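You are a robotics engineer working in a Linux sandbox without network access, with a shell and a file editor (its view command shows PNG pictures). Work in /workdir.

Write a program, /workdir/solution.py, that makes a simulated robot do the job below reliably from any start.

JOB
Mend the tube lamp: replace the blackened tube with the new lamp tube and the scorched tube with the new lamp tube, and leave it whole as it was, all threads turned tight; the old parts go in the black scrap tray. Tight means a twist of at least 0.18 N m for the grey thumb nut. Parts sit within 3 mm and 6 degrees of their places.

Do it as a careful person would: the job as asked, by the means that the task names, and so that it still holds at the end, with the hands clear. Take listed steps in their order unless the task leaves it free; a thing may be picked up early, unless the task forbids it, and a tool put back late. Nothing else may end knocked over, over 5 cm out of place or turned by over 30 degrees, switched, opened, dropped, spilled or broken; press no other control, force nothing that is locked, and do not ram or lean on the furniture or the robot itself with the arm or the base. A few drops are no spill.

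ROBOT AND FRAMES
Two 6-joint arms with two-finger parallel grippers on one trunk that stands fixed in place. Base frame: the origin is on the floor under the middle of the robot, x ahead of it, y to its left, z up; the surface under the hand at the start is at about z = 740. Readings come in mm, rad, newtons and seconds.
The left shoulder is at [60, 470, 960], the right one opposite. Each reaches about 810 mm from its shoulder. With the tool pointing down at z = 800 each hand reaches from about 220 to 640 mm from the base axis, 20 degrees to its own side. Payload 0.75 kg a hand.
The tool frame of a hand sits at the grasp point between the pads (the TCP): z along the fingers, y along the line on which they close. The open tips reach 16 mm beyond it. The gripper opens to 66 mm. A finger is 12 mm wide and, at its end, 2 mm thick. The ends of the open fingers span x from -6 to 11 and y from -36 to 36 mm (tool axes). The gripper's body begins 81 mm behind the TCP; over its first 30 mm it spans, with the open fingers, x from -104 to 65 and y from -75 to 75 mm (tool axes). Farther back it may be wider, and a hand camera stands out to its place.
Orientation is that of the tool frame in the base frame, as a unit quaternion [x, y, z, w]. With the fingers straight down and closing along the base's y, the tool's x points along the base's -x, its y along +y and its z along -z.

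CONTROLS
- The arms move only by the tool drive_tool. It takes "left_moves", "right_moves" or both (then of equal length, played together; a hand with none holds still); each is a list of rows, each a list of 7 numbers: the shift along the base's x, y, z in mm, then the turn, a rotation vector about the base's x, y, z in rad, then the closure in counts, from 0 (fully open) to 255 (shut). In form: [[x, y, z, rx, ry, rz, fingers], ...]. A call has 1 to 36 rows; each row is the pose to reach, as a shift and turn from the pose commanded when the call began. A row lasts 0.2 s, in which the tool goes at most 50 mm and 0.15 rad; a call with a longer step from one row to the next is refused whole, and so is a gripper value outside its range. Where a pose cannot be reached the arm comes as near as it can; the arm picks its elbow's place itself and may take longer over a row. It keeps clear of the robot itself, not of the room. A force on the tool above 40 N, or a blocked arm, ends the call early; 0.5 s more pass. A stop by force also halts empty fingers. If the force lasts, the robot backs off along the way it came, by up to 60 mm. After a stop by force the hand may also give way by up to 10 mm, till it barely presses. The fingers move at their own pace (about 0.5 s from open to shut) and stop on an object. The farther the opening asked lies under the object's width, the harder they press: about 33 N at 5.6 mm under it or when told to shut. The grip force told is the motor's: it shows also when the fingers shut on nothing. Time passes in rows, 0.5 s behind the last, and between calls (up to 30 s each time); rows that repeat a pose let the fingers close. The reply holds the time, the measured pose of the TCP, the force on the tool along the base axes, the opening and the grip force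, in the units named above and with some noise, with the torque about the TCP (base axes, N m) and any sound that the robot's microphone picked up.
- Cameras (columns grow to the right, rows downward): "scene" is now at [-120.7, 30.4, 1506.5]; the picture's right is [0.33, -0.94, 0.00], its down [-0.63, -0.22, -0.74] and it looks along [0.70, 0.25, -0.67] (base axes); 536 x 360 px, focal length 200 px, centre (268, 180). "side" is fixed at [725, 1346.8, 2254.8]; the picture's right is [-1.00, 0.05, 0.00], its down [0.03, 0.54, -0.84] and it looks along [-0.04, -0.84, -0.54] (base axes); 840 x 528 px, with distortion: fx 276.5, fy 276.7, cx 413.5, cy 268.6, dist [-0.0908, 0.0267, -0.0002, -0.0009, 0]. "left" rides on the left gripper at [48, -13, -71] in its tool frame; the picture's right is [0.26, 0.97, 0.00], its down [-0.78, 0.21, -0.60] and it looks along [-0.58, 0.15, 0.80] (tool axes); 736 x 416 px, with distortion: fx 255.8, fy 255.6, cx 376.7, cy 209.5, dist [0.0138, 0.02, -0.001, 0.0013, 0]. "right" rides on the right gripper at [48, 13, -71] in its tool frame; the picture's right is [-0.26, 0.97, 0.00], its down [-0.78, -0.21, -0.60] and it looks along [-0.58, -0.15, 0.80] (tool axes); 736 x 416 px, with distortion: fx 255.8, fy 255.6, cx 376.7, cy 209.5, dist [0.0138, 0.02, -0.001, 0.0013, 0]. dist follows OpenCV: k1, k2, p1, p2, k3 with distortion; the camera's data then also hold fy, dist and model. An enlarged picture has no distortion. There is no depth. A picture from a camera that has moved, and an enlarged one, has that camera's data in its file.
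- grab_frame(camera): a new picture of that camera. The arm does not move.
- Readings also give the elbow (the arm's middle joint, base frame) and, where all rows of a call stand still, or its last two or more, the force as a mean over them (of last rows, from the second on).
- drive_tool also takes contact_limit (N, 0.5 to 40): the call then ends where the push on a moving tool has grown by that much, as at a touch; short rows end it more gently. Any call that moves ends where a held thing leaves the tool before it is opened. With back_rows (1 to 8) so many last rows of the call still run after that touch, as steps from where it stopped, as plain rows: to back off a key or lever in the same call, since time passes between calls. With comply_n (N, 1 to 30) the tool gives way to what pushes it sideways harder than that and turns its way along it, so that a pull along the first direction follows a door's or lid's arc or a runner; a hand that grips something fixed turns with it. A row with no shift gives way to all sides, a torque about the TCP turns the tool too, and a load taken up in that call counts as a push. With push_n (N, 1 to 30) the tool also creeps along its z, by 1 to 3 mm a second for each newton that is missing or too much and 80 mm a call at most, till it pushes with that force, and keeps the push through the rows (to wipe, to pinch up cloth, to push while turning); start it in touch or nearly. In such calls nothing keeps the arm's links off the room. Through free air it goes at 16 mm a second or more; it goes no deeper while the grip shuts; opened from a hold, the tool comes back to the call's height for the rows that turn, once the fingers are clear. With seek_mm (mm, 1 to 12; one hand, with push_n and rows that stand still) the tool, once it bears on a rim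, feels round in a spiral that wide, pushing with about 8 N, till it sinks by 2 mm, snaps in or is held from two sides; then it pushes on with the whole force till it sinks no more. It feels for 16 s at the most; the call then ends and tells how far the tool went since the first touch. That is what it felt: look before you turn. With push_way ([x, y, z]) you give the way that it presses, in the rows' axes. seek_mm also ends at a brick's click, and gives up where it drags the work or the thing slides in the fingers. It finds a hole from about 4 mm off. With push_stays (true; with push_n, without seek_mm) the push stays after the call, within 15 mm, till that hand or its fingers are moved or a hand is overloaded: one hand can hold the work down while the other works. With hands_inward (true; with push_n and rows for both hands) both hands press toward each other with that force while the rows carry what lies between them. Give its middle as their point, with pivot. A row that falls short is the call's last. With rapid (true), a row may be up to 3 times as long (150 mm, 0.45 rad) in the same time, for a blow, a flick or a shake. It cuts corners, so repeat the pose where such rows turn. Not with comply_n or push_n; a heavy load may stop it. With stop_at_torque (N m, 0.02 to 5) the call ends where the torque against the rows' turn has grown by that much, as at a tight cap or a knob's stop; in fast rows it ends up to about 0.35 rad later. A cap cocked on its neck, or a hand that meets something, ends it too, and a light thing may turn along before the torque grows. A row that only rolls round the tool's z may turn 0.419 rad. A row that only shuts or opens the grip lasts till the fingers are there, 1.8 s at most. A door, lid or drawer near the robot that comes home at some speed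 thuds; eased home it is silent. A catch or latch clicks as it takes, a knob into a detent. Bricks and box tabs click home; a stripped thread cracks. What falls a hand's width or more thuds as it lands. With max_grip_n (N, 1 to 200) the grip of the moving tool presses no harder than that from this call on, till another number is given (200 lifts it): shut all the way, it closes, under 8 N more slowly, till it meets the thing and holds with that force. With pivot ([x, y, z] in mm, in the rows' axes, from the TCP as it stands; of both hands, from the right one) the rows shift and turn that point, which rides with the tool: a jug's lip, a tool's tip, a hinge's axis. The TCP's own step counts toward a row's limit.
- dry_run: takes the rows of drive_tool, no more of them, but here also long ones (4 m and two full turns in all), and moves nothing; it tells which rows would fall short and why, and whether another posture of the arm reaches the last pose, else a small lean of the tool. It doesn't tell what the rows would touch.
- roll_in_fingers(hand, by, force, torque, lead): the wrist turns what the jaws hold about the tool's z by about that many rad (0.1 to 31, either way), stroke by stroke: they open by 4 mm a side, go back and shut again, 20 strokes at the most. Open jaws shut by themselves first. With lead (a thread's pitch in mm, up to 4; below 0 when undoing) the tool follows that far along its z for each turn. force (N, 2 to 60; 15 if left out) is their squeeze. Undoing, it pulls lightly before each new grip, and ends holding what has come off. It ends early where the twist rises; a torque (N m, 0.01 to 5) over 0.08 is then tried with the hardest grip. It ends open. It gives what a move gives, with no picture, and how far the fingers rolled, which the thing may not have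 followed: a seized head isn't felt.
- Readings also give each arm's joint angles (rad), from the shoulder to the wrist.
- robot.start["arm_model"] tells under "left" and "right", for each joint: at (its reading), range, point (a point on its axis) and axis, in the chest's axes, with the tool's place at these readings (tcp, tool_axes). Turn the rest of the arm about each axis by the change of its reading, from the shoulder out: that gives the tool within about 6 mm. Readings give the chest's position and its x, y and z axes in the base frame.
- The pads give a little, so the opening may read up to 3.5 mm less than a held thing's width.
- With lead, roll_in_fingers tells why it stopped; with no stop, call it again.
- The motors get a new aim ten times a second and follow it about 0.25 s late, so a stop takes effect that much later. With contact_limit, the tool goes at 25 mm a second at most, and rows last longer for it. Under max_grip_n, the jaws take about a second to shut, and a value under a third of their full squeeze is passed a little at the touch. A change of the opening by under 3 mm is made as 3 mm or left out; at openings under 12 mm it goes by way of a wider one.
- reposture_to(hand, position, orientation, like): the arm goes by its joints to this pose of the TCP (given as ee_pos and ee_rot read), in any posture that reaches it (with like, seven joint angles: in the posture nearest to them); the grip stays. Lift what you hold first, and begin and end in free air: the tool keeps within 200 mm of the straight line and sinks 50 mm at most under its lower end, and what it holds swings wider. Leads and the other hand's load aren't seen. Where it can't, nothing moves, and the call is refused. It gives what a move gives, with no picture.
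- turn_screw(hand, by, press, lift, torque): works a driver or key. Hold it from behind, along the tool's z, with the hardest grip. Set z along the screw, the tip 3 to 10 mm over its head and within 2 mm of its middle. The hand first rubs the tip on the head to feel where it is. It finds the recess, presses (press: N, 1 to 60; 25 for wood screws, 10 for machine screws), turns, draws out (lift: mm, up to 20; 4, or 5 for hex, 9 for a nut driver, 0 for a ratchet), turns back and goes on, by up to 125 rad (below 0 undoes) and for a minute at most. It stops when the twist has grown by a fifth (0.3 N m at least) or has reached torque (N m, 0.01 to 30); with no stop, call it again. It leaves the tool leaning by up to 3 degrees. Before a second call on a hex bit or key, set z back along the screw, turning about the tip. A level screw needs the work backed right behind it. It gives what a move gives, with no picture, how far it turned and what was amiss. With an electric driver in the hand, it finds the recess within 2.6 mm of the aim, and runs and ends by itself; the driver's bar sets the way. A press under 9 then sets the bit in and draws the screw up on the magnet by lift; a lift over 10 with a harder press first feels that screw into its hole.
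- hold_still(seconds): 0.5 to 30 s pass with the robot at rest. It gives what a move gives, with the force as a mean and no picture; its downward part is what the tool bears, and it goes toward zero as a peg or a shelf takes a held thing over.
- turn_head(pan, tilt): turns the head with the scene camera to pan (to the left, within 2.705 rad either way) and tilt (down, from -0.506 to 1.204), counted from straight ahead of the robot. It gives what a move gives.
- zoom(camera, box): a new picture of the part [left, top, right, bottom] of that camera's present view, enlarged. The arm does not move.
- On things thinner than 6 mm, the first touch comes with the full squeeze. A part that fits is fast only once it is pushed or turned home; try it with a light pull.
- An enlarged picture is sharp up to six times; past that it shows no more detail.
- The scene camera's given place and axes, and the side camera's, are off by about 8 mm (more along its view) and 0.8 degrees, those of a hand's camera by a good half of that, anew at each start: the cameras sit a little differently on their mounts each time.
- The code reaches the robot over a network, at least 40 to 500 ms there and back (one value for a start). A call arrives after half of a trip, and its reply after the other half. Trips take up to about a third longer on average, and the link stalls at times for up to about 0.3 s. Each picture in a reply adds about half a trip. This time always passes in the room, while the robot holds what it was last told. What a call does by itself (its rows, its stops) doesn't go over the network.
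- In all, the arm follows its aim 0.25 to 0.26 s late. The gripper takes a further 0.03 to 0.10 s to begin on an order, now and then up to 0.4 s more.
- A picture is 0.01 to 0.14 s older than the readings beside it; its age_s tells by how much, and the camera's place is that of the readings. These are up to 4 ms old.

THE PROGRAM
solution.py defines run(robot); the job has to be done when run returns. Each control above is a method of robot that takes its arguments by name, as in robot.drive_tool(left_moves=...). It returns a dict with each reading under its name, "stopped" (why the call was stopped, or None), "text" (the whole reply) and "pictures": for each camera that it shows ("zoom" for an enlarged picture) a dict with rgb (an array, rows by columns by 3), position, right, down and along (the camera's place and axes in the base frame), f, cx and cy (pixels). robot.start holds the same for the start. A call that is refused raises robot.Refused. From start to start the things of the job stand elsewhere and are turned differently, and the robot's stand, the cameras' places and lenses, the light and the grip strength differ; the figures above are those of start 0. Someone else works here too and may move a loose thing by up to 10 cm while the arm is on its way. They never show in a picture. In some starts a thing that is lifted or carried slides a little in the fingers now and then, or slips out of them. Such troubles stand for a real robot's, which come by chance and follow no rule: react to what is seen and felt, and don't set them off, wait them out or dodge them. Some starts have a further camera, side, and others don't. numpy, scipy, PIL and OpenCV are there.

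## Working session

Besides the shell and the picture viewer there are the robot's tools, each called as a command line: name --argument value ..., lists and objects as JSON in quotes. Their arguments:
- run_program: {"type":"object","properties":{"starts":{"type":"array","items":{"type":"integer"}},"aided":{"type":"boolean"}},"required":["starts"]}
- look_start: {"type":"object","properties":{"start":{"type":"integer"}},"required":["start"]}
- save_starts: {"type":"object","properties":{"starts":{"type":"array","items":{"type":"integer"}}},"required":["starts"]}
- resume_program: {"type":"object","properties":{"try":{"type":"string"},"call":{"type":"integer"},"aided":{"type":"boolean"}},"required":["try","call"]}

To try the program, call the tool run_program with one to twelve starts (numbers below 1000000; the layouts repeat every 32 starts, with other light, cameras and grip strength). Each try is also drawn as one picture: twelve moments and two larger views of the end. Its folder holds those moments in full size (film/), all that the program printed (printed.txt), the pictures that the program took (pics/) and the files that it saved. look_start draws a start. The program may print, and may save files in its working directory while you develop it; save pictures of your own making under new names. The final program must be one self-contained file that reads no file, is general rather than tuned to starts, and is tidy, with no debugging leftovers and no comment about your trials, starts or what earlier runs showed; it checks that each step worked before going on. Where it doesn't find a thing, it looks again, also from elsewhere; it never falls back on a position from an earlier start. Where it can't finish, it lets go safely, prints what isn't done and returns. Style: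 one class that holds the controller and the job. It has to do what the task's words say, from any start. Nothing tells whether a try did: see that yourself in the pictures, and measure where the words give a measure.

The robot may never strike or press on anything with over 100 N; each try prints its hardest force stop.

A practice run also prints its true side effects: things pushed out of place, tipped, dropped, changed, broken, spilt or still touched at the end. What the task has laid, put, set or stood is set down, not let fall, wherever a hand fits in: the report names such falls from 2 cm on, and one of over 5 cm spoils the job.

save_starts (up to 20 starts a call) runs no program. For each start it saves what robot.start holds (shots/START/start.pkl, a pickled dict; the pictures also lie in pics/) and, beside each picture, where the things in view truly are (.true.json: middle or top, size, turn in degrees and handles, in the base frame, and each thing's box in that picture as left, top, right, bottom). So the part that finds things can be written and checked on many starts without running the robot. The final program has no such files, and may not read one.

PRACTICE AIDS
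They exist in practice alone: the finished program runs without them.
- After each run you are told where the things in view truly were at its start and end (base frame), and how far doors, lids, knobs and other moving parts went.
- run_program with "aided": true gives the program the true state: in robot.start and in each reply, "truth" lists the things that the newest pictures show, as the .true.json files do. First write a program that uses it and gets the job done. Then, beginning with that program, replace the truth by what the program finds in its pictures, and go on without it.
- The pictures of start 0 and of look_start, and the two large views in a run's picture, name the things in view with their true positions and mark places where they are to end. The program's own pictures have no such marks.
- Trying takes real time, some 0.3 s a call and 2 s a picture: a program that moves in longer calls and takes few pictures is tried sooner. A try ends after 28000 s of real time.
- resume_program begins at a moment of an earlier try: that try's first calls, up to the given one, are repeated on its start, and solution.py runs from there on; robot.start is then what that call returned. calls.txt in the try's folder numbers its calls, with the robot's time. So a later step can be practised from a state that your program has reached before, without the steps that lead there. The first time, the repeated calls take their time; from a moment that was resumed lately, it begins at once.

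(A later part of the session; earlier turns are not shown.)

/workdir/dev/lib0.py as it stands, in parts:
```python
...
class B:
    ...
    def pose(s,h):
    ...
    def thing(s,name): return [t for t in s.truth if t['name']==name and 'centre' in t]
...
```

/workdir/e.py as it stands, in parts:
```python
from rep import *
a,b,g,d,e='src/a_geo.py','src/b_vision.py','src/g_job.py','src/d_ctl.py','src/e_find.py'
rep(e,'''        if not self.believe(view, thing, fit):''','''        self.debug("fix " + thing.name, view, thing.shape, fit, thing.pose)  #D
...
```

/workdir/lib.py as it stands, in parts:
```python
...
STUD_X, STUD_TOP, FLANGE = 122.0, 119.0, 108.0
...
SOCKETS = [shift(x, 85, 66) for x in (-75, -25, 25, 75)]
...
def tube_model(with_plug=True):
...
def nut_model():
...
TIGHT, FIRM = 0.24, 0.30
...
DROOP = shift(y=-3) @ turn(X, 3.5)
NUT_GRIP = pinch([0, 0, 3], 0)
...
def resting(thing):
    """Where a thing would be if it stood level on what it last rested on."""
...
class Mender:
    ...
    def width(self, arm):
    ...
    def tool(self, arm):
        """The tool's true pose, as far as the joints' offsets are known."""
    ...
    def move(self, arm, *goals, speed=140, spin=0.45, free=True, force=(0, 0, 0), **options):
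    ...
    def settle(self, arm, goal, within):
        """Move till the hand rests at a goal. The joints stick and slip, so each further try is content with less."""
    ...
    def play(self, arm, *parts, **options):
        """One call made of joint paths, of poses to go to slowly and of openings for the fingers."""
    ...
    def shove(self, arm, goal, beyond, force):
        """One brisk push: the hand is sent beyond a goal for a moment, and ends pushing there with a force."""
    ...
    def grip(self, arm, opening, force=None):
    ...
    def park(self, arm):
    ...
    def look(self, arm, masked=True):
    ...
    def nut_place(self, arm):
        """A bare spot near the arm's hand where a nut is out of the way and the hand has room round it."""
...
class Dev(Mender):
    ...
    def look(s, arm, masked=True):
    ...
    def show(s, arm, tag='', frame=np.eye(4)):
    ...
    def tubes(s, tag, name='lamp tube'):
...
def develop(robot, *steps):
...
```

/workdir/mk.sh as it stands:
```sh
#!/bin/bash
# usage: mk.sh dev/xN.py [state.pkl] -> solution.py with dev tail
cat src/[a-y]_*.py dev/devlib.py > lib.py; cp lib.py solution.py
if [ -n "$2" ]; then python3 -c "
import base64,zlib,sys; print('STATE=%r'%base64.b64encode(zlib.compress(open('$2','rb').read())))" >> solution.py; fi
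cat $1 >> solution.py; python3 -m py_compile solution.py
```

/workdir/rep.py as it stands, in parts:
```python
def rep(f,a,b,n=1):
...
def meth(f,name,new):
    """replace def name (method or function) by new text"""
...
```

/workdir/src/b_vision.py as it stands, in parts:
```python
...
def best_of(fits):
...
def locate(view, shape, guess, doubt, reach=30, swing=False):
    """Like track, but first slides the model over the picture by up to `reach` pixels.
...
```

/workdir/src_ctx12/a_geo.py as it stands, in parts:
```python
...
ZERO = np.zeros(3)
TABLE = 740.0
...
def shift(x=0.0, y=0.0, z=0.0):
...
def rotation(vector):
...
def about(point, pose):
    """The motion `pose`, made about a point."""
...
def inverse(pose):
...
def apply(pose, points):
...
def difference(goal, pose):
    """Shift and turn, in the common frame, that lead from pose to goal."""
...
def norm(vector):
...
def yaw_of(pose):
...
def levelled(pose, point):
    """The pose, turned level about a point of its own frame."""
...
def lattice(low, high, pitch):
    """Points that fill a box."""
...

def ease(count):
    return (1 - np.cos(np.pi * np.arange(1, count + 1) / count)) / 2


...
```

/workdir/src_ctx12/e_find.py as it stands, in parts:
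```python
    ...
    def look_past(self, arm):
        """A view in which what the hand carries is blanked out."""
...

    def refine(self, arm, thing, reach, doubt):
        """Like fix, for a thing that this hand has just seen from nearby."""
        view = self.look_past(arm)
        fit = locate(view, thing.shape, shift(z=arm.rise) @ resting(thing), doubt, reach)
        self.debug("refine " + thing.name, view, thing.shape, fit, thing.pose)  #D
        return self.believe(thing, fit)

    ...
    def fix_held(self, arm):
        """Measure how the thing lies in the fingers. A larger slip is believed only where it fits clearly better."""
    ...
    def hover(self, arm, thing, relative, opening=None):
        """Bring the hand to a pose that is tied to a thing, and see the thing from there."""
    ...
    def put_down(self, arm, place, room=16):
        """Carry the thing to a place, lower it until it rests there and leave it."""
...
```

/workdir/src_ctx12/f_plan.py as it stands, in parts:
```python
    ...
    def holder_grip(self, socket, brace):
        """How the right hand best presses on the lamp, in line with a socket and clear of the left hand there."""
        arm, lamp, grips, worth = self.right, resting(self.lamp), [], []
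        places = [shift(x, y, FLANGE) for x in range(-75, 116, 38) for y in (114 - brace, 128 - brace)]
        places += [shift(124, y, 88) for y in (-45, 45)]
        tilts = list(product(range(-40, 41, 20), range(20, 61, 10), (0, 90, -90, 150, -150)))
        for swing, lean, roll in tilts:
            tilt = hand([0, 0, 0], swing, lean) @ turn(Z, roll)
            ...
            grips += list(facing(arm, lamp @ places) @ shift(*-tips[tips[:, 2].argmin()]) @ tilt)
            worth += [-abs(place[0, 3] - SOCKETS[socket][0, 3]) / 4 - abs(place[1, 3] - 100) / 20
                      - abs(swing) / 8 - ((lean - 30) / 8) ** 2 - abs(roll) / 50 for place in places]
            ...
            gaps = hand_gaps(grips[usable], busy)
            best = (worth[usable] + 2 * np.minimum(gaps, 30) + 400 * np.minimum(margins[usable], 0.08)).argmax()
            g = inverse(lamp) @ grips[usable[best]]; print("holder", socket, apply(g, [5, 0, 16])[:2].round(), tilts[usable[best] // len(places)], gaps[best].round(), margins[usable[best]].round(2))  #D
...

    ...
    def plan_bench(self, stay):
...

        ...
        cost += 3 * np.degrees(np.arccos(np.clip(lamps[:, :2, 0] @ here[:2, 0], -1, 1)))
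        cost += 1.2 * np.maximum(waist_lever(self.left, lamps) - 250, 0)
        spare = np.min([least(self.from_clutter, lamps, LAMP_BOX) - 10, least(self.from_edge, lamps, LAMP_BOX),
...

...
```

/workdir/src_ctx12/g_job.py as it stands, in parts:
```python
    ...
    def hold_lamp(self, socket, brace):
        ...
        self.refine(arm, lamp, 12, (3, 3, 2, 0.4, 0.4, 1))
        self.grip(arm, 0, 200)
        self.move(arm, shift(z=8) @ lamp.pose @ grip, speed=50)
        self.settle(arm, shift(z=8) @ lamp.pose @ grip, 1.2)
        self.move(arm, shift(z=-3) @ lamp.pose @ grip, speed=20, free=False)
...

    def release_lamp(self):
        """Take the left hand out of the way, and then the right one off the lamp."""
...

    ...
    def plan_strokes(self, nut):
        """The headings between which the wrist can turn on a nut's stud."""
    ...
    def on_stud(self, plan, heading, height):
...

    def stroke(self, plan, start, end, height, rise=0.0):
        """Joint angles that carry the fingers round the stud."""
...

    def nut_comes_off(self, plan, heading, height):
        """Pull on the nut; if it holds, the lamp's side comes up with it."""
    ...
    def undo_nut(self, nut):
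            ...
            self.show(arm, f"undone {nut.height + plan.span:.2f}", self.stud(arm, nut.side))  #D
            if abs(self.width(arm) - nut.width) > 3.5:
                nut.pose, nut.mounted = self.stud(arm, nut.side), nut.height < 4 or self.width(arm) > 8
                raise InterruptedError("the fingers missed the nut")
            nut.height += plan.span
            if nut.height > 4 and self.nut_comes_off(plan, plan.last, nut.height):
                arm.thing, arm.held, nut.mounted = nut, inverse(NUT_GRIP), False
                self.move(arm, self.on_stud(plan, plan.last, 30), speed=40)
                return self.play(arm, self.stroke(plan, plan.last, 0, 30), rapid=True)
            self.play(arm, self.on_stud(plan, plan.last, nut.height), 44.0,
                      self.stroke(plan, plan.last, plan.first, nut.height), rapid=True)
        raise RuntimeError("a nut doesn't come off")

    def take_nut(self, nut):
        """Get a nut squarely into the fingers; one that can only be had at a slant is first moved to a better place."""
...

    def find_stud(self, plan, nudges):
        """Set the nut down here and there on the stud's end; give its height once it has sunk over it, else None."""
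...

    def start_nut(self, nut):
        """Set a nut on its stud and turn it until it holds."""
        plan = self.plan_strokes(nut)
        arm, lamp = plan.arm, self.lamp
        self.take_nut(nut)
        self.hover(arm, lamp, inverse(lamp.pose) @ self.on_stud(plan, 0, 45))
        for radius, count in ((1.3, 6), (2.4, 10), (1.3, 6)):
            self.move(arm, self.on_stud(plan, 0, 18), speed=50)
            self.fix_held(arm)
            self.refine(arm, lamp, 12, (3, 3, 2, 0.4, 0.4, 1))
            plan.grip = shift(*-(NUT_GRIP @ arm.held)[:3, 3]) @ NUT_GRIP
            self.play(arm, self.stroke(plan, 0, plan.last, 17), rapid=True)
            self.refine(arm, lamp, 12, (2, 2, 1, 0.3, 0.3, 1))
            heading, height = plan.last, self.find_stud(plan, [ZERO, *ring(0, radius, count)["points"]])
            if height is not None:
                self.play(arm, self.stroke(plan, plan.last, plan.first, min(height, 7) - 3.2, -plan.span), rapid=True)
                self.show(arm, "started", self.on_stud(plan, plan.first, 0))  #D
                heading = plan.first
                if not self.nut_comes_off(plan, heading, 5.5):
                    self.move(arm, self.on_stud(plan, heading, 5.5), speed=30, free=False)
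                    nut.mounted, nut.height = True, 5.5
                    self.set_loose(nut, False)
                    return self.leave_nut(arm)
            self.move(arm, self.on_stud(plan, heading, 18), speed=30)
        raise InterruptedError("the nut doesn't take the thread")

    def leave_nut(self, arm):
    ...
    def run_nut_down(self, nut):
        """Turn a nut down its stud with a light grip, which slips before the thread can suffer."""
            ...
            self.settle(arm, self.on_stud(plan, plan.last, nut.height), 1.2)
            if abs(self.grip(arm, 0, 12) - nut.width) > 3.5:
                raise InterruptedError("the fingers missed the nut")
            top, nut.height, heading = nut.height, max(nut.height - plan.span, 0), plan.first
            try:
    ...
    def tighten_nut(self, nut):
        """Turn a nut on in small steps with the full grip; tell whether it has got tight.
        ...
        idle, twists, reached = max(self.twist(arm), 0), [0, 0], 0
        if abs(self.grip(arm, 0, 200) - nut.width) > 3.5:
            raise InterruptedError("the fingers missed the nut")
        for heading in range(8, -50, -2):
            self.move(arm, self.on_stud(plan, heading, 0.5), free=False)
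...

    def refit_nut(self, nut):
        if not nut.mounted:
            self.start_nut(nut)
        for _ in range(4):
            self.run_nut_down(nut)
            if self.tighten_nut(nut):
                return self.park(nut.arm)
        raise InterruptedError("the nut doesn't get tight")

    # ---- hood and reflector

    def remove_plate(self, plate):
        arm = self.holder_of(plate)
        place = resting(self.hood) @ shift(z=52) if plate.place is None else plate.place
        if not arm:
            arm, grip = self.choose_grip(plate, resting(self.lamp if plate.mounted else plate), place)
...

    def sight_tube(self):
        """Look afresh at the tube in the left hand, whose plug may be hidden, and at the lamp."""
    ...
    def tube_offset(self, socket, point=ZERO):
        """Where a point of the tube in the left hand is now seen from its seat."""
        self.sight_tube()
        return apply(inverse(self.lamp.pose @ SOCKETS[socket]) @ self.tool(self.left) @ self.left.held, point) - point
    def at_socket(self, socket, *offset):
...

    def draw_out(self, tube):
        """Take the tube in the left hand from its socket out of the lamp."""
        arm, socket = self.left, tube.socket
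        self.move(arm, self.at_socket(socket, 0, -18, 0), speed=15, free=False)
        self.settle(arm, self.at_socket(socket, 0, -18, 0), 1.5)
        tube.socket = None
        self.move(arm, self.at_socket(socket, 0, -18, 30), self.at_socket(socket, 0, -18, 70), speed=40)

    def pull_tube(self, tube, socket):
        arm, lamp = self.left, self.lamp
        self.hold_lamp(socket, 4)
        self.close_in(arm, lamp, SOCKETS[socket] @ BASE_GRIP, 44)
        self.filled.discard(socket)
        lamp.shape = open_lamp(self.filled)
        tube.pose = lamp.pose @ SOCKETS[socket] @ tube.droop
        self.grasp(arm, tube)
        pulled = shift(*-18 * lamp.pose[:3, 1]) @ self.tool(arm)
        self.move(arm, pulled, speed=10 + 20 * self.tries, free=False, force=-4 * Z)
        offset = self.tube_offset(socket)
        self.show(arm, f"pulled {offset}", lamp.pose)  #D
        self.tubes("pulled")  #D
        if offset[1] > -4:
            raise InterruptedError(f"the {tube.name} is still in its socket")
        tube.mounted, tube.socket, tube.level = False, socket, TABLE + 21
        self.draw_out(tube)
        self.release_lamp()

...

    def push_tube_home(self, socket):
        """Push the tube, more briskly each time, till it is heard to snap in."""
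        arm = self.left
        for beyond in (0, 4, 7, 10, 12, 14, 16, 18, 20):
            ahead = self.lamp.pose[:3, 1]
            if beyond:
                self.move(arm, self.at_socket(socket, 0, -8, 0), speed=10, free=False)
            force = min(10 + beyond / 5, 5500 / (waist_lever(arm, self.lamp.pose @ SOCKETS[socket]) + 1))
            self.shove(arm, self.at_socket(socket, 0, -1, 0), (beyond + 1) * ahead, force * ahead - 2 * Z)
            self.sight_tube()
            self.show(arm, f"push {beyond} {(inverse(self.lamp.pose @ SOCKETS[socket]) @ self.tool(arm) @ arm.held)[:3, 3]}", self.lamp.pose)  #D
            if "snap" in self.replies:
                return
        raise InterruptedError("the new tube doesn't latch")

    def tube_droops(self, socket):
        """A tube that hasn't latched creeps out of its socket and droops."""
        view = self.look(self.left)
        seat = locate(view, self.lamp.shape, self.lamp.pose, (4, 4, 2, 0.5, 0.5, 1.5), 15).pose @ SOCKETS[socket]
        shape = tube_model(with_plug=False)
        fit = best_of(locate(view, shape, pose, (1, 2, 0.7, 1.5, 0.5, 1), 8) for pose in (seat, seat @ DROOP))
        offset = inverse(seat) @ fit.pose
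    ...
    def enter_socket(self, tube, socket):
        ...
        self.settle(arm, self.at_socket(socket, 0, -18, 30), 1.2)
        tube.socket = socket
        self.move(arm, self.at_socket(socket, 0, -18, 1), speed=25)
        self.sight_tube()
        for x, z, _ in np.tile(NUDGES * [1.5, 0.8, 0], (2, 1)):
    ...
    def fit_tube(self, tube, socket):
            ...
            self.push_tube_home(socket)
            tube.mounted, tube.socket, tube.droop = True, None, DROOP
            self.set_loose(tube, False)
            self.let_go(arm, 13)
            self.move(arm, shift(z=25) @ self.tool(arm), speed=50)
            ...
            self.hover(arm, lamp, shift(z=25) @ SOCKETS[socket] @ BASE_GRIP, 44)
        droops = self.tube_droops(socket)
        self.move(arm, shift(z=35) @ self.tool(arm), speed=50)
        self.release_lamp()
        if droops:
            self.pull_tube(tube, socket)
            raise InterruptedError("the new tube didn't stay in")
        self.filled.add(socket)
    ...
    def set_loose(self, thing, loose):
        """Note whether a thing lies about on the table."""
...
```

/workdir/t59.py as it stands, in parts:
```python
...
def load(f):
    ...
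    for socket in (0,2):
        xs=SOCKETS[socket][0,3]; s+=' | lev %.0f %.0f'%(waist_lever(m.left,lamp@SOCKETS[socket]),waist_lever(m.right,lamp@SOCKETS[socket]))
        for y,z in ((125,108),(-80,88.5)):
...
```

```bash
cd /workdir && cat > e2.py <<'E'
from rep import *
J='src/g_job.py'
meth(J,'nut_comes_off','''
    def check_nut(self, nut):
        """Raise InterruptedError unless the fingers have closed on the nut."""
        arm = nut.arm
        if abs(self.width(arm) - nut.width) > 3.5:
            nut.pose, nut.mounted = self.stud(arm, nut.side), nut.height < 4 or self.width(arm) > 8
            raise InterruptedError("the fingers missed the nut")

    def nut_comes_off(self, nut, plan, heading):
        """Pull on the nut, farther if in doubt, and take it off its stud unless the lamp's side comes up with it."""
        arm, lamp, stud = plan.arm, self.lamp, [plan.side * STUD_X, 0, FLANGE]
        height = self.from_stud(plan, heading)[2]
        for lift in (8, 16):
            self.move(arm, self.on_stud(plan, heading, height + lift), speed=30, free=False)
            view, rise = self.look(arm), self.from_stud(plan, heading)[2] - height
            hanging = about(-plan.side * 132 * X, rotation(-plan.side * rise / 254 * Y))
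            fit = best_of(locate(view, lamp.shape, resting(lamp) @ tilt, (4, 4, 5, 1.5, 2, 1.5), 15)
                          for tilt in (shift(), hanging))
            gap = rise - (apply(fit.pose, stud) - apply(lamp.pose, stud))[2]
            self.show(arm, f"pulled: gap {gap:.1f} rise {rise:.1f} share {fit.share:.2f} {fit.support:.0f} {fit.spread[2]:.1f}", self.stud(arm, plan.side))  #D
            if abs(gap - rise / 2) > 1.6:
                break
        nut.mounted = gap < max(rise / 2, 2)
        if nut.mounted:
            self.move(arm, self.on_stud(plan, heading, height), speed=30, free=False)
        else:
            arm.thing, arm.held = nut, inverse(plan.grip)
            self.move(arm, self.on_stud(plan, heading, 30), speed=40)
            self.play(arm, self.stroke(plan, heading, 0, 30), rapid=True)
        return not nut.mounted
''')
rep(J,'''    def stroke(self, plan''','''    def from_stud(self, plan, heading):
        """Where the nut in the fingers is from the stud's foot."""
        return (self.tool(plan.arm) - self.on_stud(plan, heading, 0))[:3, 3]

    def stroke(self, plan''')
rep(J,'''            if abs(self.width(arm) - nut.width) > 3.5:
                nut.pose, nut.mounted = self.stud(arm, nut.side), nut.height < 4 or self.width(arm) > 8
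                raise InterruptedError("the fingers missed the nut")
            nut.height += plan.span
            if nut.height > 4 and self.nut_comes_off(plan, plan.last, nut.height):
                arm.thing, arm.held, nut.mounted = nut, inverse(NUT_GRIP), False
                self.move(arm, self.on_stud(plan, plan.last, 30), speed=40)
                return self.play(arm, self.stroke(plan, plan.last, 0, 30), rapid=True)
            self.play(arm, self.on_stud(plan, plan.last, nut.height), 44.0,
                      self.stroke(plan, plan.last, plan.first, nut.height), rapid=True)
''','''            self.check_nut(nut)
            nut.height += plan.span
            if nut.height > 4 and self.nut_comes_off(nut, plan, plan.last):
                return
            self.play(arm, 44.0, self.stroke(plan, plan.last, plan.first, nut.height), rapid=True)
''')
meth(J,'find_stud','''
    def find_stud(self, plan):
        """Set the nut down on the stud's end, each time at the likeliest spot left; tell whether it sinks over it."""
        arm, spots = plan.arm, lattice((-4, -4, 0), (4, 4, 0), 0.25)
        odds, drift, top = bell(spots, 1.3), ZERO, 10.4
        for _ in range(14 + 5 * self.tries):
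            spot = spots[odds.argmax()]
            self.settle(arm, shift(*spot - drift) @ self.on_stud(plan, plan.last, top + 4), 0.5)
            self.show(arm, f"over stud {self.from_stud(plan, plan.last)} for {spot[:2]}", self.on_stud(plan, plan.last, 0))  #D
            self.move(arm, shift(*spot - drift) @ self.on_stud(plan, plan.last, 4.3), speed=12, free=False)
            landed = self.from_stud(plan, plan.last)
            self.show(arm, f"on stud {landed}", self.on_stud(plan, plan.last, 0))  #D
            if landed[2] < top - 2.5:
                return True
            top = max(top, landed[2])
            landed[2] = 0
            odds *= 1 - 0.95 * bell(spots - landed, 0.9)
            drift = drift + 0.4 * (landed - spot)
        return False
''')
meth(J,'start_nut','''
    def start_nut(self, nut):
        """Set a nut on its stud and turn it once; tell whether it holds."""
        plan = self.plan_strokes(nut)
        arm, lamp = plan.arm, self.lamp
        self.take_nut(nut)
        self.hover(arm, lamp, inverse(lamp.pose) @ self.on_stud(plan, 0, 45))
        self.move(arm, self.on_stud(plan, 0, 18), speed=50)
        self.fix_held(arm)
        self.refine(arm, lamp, 12, (3, 3, 2, 0.4, 0.4, 1))
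        self.play(arm, self.stroke(plan, 0, plan.last, 18), rapid=True)
        self.fix_held(arm)
        self.refine(arm, lamp, 12, (2, 2, 1, 0.3, 0.3, 1))
        plan.grip = shift(*-(NUT_GRIP @ arm.held)[:3, 3]) @ NUT_GRIP
        if not self.find_stud(plan):
            self.play(arm, self.on_stud(plan, plan.last, 30), self.stroke(plan, plan.last, 0, 30), rapid=True)
            return False
        self.play(arm, self.stroke(plan, plan.last, plan.first, 2.3, -plan.span), rapid=True)
        self.show(arm, "started", self.on_stud(plan, plan.first, 0))  #D
        if self.nut_comes_off(nut, plan, plan.first):
            return False
        nut.height = 5.5
        self.set_loose(nut, False)
        self.leave_nut(arm)
        return True
''')
rep(J,'''            if abs(self.grip(arm, 0, 12) - nut.width) > 3.5:
                raise InterruptedError("the fingers missed the nut")
''','''            self.grip(arm, 0, 12)
            self.check_nut(nut)
''')
rep(J,'''        if abs(self.grip(arm, 0, 200) - nut.width) > 3.5:
            raise InterruptedError("the fingers missed the nut")
''','''        self.grip(arm, 0, 200)
        self.check_nut(nut)
''')
rep(J,'''                break
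        self.leave_nut(arm)
        return reached >= TIGHT
''','''                break
        if reached < 0.12 and self.nut_comes_off(nut, plan, heading):
            raise InterruptedError("the nut has come off its thread")
        self.leave_nut(arm)
        return reached >= TIGHT
''')
meth(J,'refit_nut','''
    def refit_nut(self, nut):
        """A false start cocks the nut in the fingers, so it is then laid down and taken anew."""
        for _ in range(2):
            if nut.mounted or self.start_nut(nut):
                break
            self.put_down(nut.arm, self.nut_place(nut.arm))
        else:
            raise InterruptedError("the nut doesn't take the thread")
        for _ in range(4):
            self.run_nut_down(nut)
            if self.tighten_nut(nut):
                return self.park(nut.arm)
        raise InterruptedError("the nut doesn't get tight")
''')
rep('src/a_geo.py','''def ease(count):''','''def bell(offsets, width):
    return np.exp(-0.5 * (offsets ** 2).sum(-1) / width ** 2)


def ease(count):''')

# tubes
meth(J,'sight_tube','''
    def sight_tube(self, socket):
        """Look afresh at the tube in the left hand, whose plug may be hidden, and at the lamp, which it may drag."""
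        arm = self.left
        arm.thing.shape = tube_model(with_plug=False)
        self.fix_held(arm)
        arm.thing.shape = tube_model()
        dragged = levelled(self.tool(arm) @ arm.held, ZERO) @ inverse(SOCKETS[socket])
        self.refine(arm, self.lamp, 15, (4, 4, 2, 0.5, 0.5, 1.5), dragged)
''')
rep(J,'self.sight_tube()','self.sight_tube(socket)',0)
rep('src/e_find.py','''    def refine(self, arm, thing, reach, doubt):
        """Like fix, for a thing that this hand has just seen from nearby."""
        view = self.look_past(arm)
        fit = locate(view, thing.shape, shift(z=arm.rise) @ resting(thing), doubt, reach)
''','''    def refine(self, arm, thing, reach, doubt, *elsewhere):
        """Like fix, for a thing that this hand has just seen from nearby."""
        view, guesses = self.look_past(arm), [shift(z=arm.rise) @ resting(thing), *elsewhere]
        fit = best_of(locate(view, thing.shape, guess, doubt, reach) for guess in guesses)
''')
meth(J,'draw_out','''
    def draw_out(self, tube):
        """Take the tube in the left hand from its socket out of the lamp, once it is seen to have come free."""
        arm, lamp, socket = self.left, self.lamp, tube.socket
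        tube.socket, tube.mounted = None, True
        for _ in range(3):
            way_out = difference(self.at_socket(socket, 0, -18, 0), self.tool(arm))[:3] @ lamp.pose[:3, 1]
            self.move(arm, shift(*way_out * lamp.pose[:3, 1]) @ self.tool(arm), speed=10 + 20 * self.tries,
                      free=False, force=-4 * Z * (way_out < -12))
            offset = self.tube_offset(socket)
            self.show(arm, f"pulled {offset}", lamp.pose)  #D
            self.tubes("pulled")  #D
            if not -14.5 < offset[1] < -4:
                break
        if offset[1] > -10:
            raise InterruptedError(f"the {tube.name} is still in its socket")
        tube.mounted, tube.level = False, TABLE + 21
        self.move(arm, self.at_socket(socket, 0, -18, 0), speed=15, free=False)
        self.settle(arm, self.at_socket(socket, 0, -18, 0), 1.5)
        self.move(arm, self.at_socket(socket, 0, -18, 30), self.at_socket(socket, 0, -18, 70), speed=40)
''')
rep(J,'''        pulled = shift(*-18 * lamp.pose[:3, 1]) @ self.tool(arm)
        self.move(arm, pulled, speed=10 + 20 * self.tries, free=False, force=-4 * Z)
        offset = self.tube_offset(socket)
        self.show(arm, f"pulled {offset}", lamp.pose)  #D
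        self.tubes("pulled")  #D
        if offset[1] > -4:
            raise InterruptedError(f"the {tube.name} is still in its socket")
        tube.mounted, tube.socket, tube.level = False, socket, TABLE + 21
        self.draw_out(tube)
''','''        tube.socket = socket
        self.draw_out(tube)
''')
E
python3 e2.py; grep -h "l pulled \[" runs/04[024]_start*/out.txt | sed -E 's/.*pulled \[([^]]*)\].*/\1/' | awk '{print $2}' | sort -n | tr '\n' ' '; grep -h "still in its" runs/04[024]_start*/out.txt | wc -l
```

```text
-23.2 -22.6 -22. -21.7 -21.6 -21.5 -21.4 -21.2 -21.2 -21.1 -21.1 -21. -21. -21. -20.9 -20.9 -20.9 -20.8 -20.8 -20.8 -20.7 -20.7 -20.7 -20.7 -20.7 -20.6 -20.6 -20.6 -20.6 -20.5 -20.5 -20.5 -20.5 -20.5 -20.4 -20.4 -20.4 -20.3 -20.3 -20.3 -20.3 -20.3 -20.1 -20.1 -20. -20. -19.9 -19.8 -19.8 -19.8 -19.7 -19.7 -19.6 -19.6 -19.5 -19.5 -19.4 -19.3 -19.1 -19.1 -19. -18.8 -18.8 -18.7 -18.7 -18.4 -17.9 -17.9 0
```

```bash
cd /workdir && cat > e3.py <<'E'
from rep import *
J='src/g_job.py'
meth(J,'draw_out','''
    def draw_out(self, tube, force=ZERO):
        """Take the tube in the left hand from its socket out of the lamp, once it is seen to have come free."""
        arm, ahead, socket = self.left, self.lamp.pose[:3, 1], tube.socket
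        tube.socket, tube.mounted = None, True
        for limit in (-4, -12):
            depth = (self.tool(arm) - self.at_socket(socket, 0, -18, 0))[:3, 3] @ ahead
            self.move(arm, shift(*-depth * ahead) @ self.tool(arm), speed=10 + 20 * self.tries, free=False, force=force)
            offset = self.tube_offset(socket)
            self.show(arm, f"pulled {offset}", self.lamp.pose)  #D
            self.tubes("pulled")  #D
            if offset[1] > limit:
                raise InterruptedError(f"the {tube.name} is still in its socket")
            if offset[1] < -15:
                break
        tube.socket, tube.mounted, tube.level = socket, False, TABLE + 21
        self.move(arm, self.at_socket(socket, 0, -18, 0), speed=15, free=False)
        self.settle(arm, self.at_socket(socket, 0, -18, 0), 1.5)
        tube.socket = None
        self.move(arm, self.at_socket(socket, 0, -18, 30), self.at_socket(socket, 0, -18, 70), speed=40)
''')
rep(J,'''        tube.socket = socket
        self.draw_out(tube)
''','''        tube.socket = socket
        self.draw_out(tube, -4 * Z)
''')
rep(J,'''    def release_lamp(self):''','''    def hold_harder(self):
        """Have the right hand, if it is on the lamp, bear down and brace it against a push as hard as it safely can."""
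        arm, ahead = self.right, self.lamp.pose[:3, 1]
        if arm.give.any():
            down = 23 + np.clip(33 - norm(self.reading["right_wrist_force"]), 0, 9)
            brace = min(10, 5800 / (waist_lever(arm, self.tool(arm), ahead) + 1))
            self.move(arm, self.tool(arm), free=False, force=-down * Z - brace * ahead)
            self.show(arm, f"harder {down:.0f} {brace:.0f}", self.lamp.pose)  #D

    def release_lamp(self):''')
meth(J,'push_tube_home','''
    def push_tube_home(self, socket):
        """Push the tube, more briskly each time, till it is heard to snap in."""
        arm, start = self.left, self.lamp.pose
        for beyond in (0, 4, 7, 10, 12, 14, 17, 20):
            ahead = self.lamp.pose[:3, 1]
            if beyond == 7:
                self.hold_harder()
            if beyond:
                self.move(arm, self.at_socket(socket, 0, -8, 0), speed=10, free=False)
            force = min(10 + beyond / 5, 5500 / (waist_lever(arm, self.tool(arm), ahead) + 1))
            self.shove(arm, self.at_socket(socket, 0, -1, 0), (beyond + 1) * ahead, force * ahead - 2 * Z)
            self.sight_tube(socket)
            self.show(arm, f"push {beyond} {(inverse(self.lamp.pose @ SOCKETS[socket]) @ self.tool(arm) @ arm.held)[:3, 3]}", self.lamp.pose)  #D
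            self.show(self.right, "      holder", self.lamp.pose)  #D
            if "snap" in self.replies:
                return
            if abs(difference(self.lamp.pose, start)[5]) > 0.1:
                break
        raise InterruptedError("the new tube doesn't latch")
''')
meth('src/a_geo.py','waist_lever','''
def waist_lever(arm, poses, ways):
    """The lever that a push at a pose has about the arm's first joint, which is the softest."""
    return abs(np.cross(poses[..., :3, 3] - arm.shoulder, ways)[..., 2])
''')
rep('src/f_plan.py','waist_lever(self.left, lamps)','waist_lever(self.left, lamps, lamps[:, :3, 1])')
rep(J,'''            tube.mounted, tube.socket, tube.droop = True, None, DROOP
            self.set_loose(tube, False)
''','''            tube.mounted, tube.socket = True, None
''')
rep(J,'''        droops = self.tube_droops(socket)
        self.move(arm, shift(z=35) @ self.tool(arm), speed=50)
        self.release_lamp()
        if droops:
            self.pull_tube(tube, socket)
''','''        latched = "snap" in self.replies and not self.tube_droops(socket)
        self.set_loose(tube, False)
        self.move(arm, shift(z=35) @ self.tool(arm), speed=50)
        self.release_lamp()
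        if not latched:
            tube.droop = DROOP
            self.pull_tube(tube, socket)
''')
P='src/f_plan.py'
rep(P,'''        places = [shift(x, y, FLANGE) for x in range(-75, 116, 38) for y in (114 - brace, 128 - brace)]
        places += [shift(124, y, 88) for y in (-45, 45)]
        tilts = list(product(range(-40, 41, 20), range(20, 61, 10), (0, 90, -90, 150, -150)))
''','''        in_line = SOCKETS[socket][0, 3]
        places = [shift(x, y - brace, FLANGE) for x in np.linspace(in_line + 20, 115, 11) for y in (114, 130)]
        places += [shift(124, y, 88) for y in (-45, 45)]
        tilts = list(product(range(-20, 61, 20), (20, 30, 38, 44, 50, 58), (0, 45, -45, 90, -90, 145, -145)))
''')
rep(P,'''-abs(place[0, 3] - SOCKETS[socket][0, 3]) / 4 - abs(place[1, 3] - 100) / 20''','''(in_line - place[0, 3]) / 2 - abs(place[1, 3] - 100) / 20''')
rep(P,'2 * np.minimum(gaps, 30) + 400','2 * np.minimum(gaps, 27) + 400')
E
python3 e3.py; grep -n waist_lever src/*.py | cut -c1-80; ./mk.sh dev/all.py; cat > t65.py <<'E'
from t59 import *
for f in sorted(glob.glob('runs/044_start*/state_open_up.pkl')):
    m=load(f); m.tries=0; print(f[5:17],round(yaw_of(m.lamp.pose))); t=time.time()
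    for s in (0,2): m.holder_grip(s,-4)
print(time.time()-t)
E
./py t65.py | paste - - -
```

```text
src/a_geo.py:202:def waist_lever(arm, poses, ways):
src/f_plan.py:111:        cost += 1.2 * np.maximum(waist_lever(self.left, lamps,
src/g_job.py:86:            brace = min(10, 5800 / (waist_lever(arm, self.tool(a
src/g_job.py:521:            force = min(10 + beyond / 5, 5500 / (waist_lever(ar
044_start200 -117	holder 0 [ -4. 140.] (20, 38, -90) 30.0 0.4	holder 2 [ 51. 133.] (60, 58, 0) 30.0 0.33
044_start201 -99	holder 0 [ 28. 118.] (20, 44, 0) 29.0 0.14	holder 2 [ 86. 132.] (40, 50, -45) 28.0 0.24
044_start202 -102	holder 0 [ -6. 134.] (40, 44, 0) 29.0 0.18	holder 2 [ 69. 128.] (60, 50, 90) 27.0 0.26
044_start203 -141	holder 0 [ -5. 140.] (0, 38, -90) 30.0 0.27	holder 2 [ 44. 133.] (40, 58, 0) 27.0 0.34
044_start210 -100	holder 0 [ 14. 140.] (20, 38, -90) 32.0 0.15	holder 2 [ 78. 134.] (40, 50, 0) 27.0 0.35
044_start213 -99	holder 0 [ 27. 118.] (20, 38, 0) 28.0 0.08	holder 2 [ 64. 134.] (40, 58, 0) 29.0 0.22
044_start214 -103	holder 0 [ 11. 134.] (20, 44, 0) 27.0 0.15	holder 2 [ 78. 134.] (40, 50, 0) 26.0 0.3
044_start215 -132	holder 0 [-24. 135.] (40, 50, 45) 27.0 0.17	holder 2 [ 44. 133.] (60, 58, 0) 29.0 0.24
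044_start219 -102	holder 0 [ 11. 135.] (20, 44, 0) 26.0 0.18	holder 2 [ 83. 112.] (60, 50, 90) 31.0 0.13
044_start220 -89	holder 0 [ 28. 112.] (20, 38, 90) 27.0 0.2	holder 2 [ 86. 115.] (60, 50, -45) 29.0 0.11
044_start225 -102	holder 0 [ 14. 140.] (20, 38, -90) 29.0 0.19	holder 2 [ 69. 128.] (60, 50, 90) 27.0 0.09
044_start243 -117	holder 0 [ -4. 140.] (20, 38, -90) 29.0 0.08	holder 2 [ 70. 129.] (60, 50, 90) 27.0 0.14
2.6496803760528564		
```

```bash
cd /workdir && sed -i 's/for y in (114, 130)\]/for y in (114, 128)]/' src/f_plan.py && cat > dev/x72.py <<'E'
def run(robot):
    def fresh(m):
        for nut in m.nuts: nut.shape = nut_model()
    develop(robot, fresh, 'change_tubes', 'close_up')
E
./mk.sh dev/x72.py runs/044_start220/state_open_up.pkl; python3 chk.py 2>&1 | tail -5
```

```text
Traceback (most recent call last):
  File "/workdir/chk.py", line 2, in <module>
    src=open(sys.argv[1]).read(); tree=ast.parse(src); top=symtable.symtable(src,'x','exec')
             ~~~~~~~~^^^
IndexError: list index out of range
```

resume_program --try "044_start220" --call 262 --aided true

```text
start 220: the program ran to its end; ended at 1782 s after 622 calls; force stops 0; side effects: none; picture: runs/046_start220/film.png
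truly, at the start (base frame, mm): tube lamp middle [458.0, 104.0, 799.0], turned -36.0 degrees; lamp hood middle [438.0, 77.0, 851.0], turned -36.0 degrees; lamp tube middle [458.0, 473.0, 762.0], turned -93.0 degrees; lamp tube middle [454.0, 415.0, 762.0], turned -93.0 degrees; grey thumb nut middle [339.0, 149.0, 855.0], turned -36.0 degrees; grey thumb nut middle [537.0, 6.0, 855.0], turned -36.0 degrees; black scrap tray top [500.0, -356.0, 744.0], turned -89.0 degrees; black scrap tray middle [500.0, -356.0, 755.0], turned -89.0 degrees; blue tube tray middle [460.0, 444.0, 752.0], turned -93.0 degrees
truly, at the end (base frame, mm): tube lamp middle [368.0, 130.0, 799.0], turned -87.0 degrees; lamp reflector middle [335.0, 127.0, 819.0], turned -87.0 degrees; lamp hood middle [334.0, 127.0, 851.0], turned -87.0 degrees; lamp tube middle [352.0, 204.0, 806.0], turned -87.0 degrees; lamp tube middle [355.0, 154.0, 806.0], turned -87.0 degrees; lamp tube middle [358.0, 104.0, 806.0], turned -87.0 degrees; lamp tube middle [361.0, 54.0, 806.0], turned -87.0 degrees; grey thumb nut middle [328.0, 249.0, 855.0], turned 56.0 degrees; grey thumb nut middle [342.0, 6.0, 855.0], turned 59.0 degrees; blackened tube middle [501.0, -334.0, 753.0], turned 91.0 degrees; scorched tube middle [504.0, -383.0, 753.0], turned 91.0 degrees; black scrap tray top [500.0, -356.0, 744.0], turned -89.0 degrees; blue tube tray middle [460.0, 444.0, 752.0], turned -93.0 degrees; black scrap tray middle [500.0, -356.0, 755.0], turned -89.0 degrees
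truly, parts that move: pink mailer left inner wall turns from 90 (shut) to 0 (open) degrees: 0 at the start, 0 to 0 on the way, 0 at the end
```

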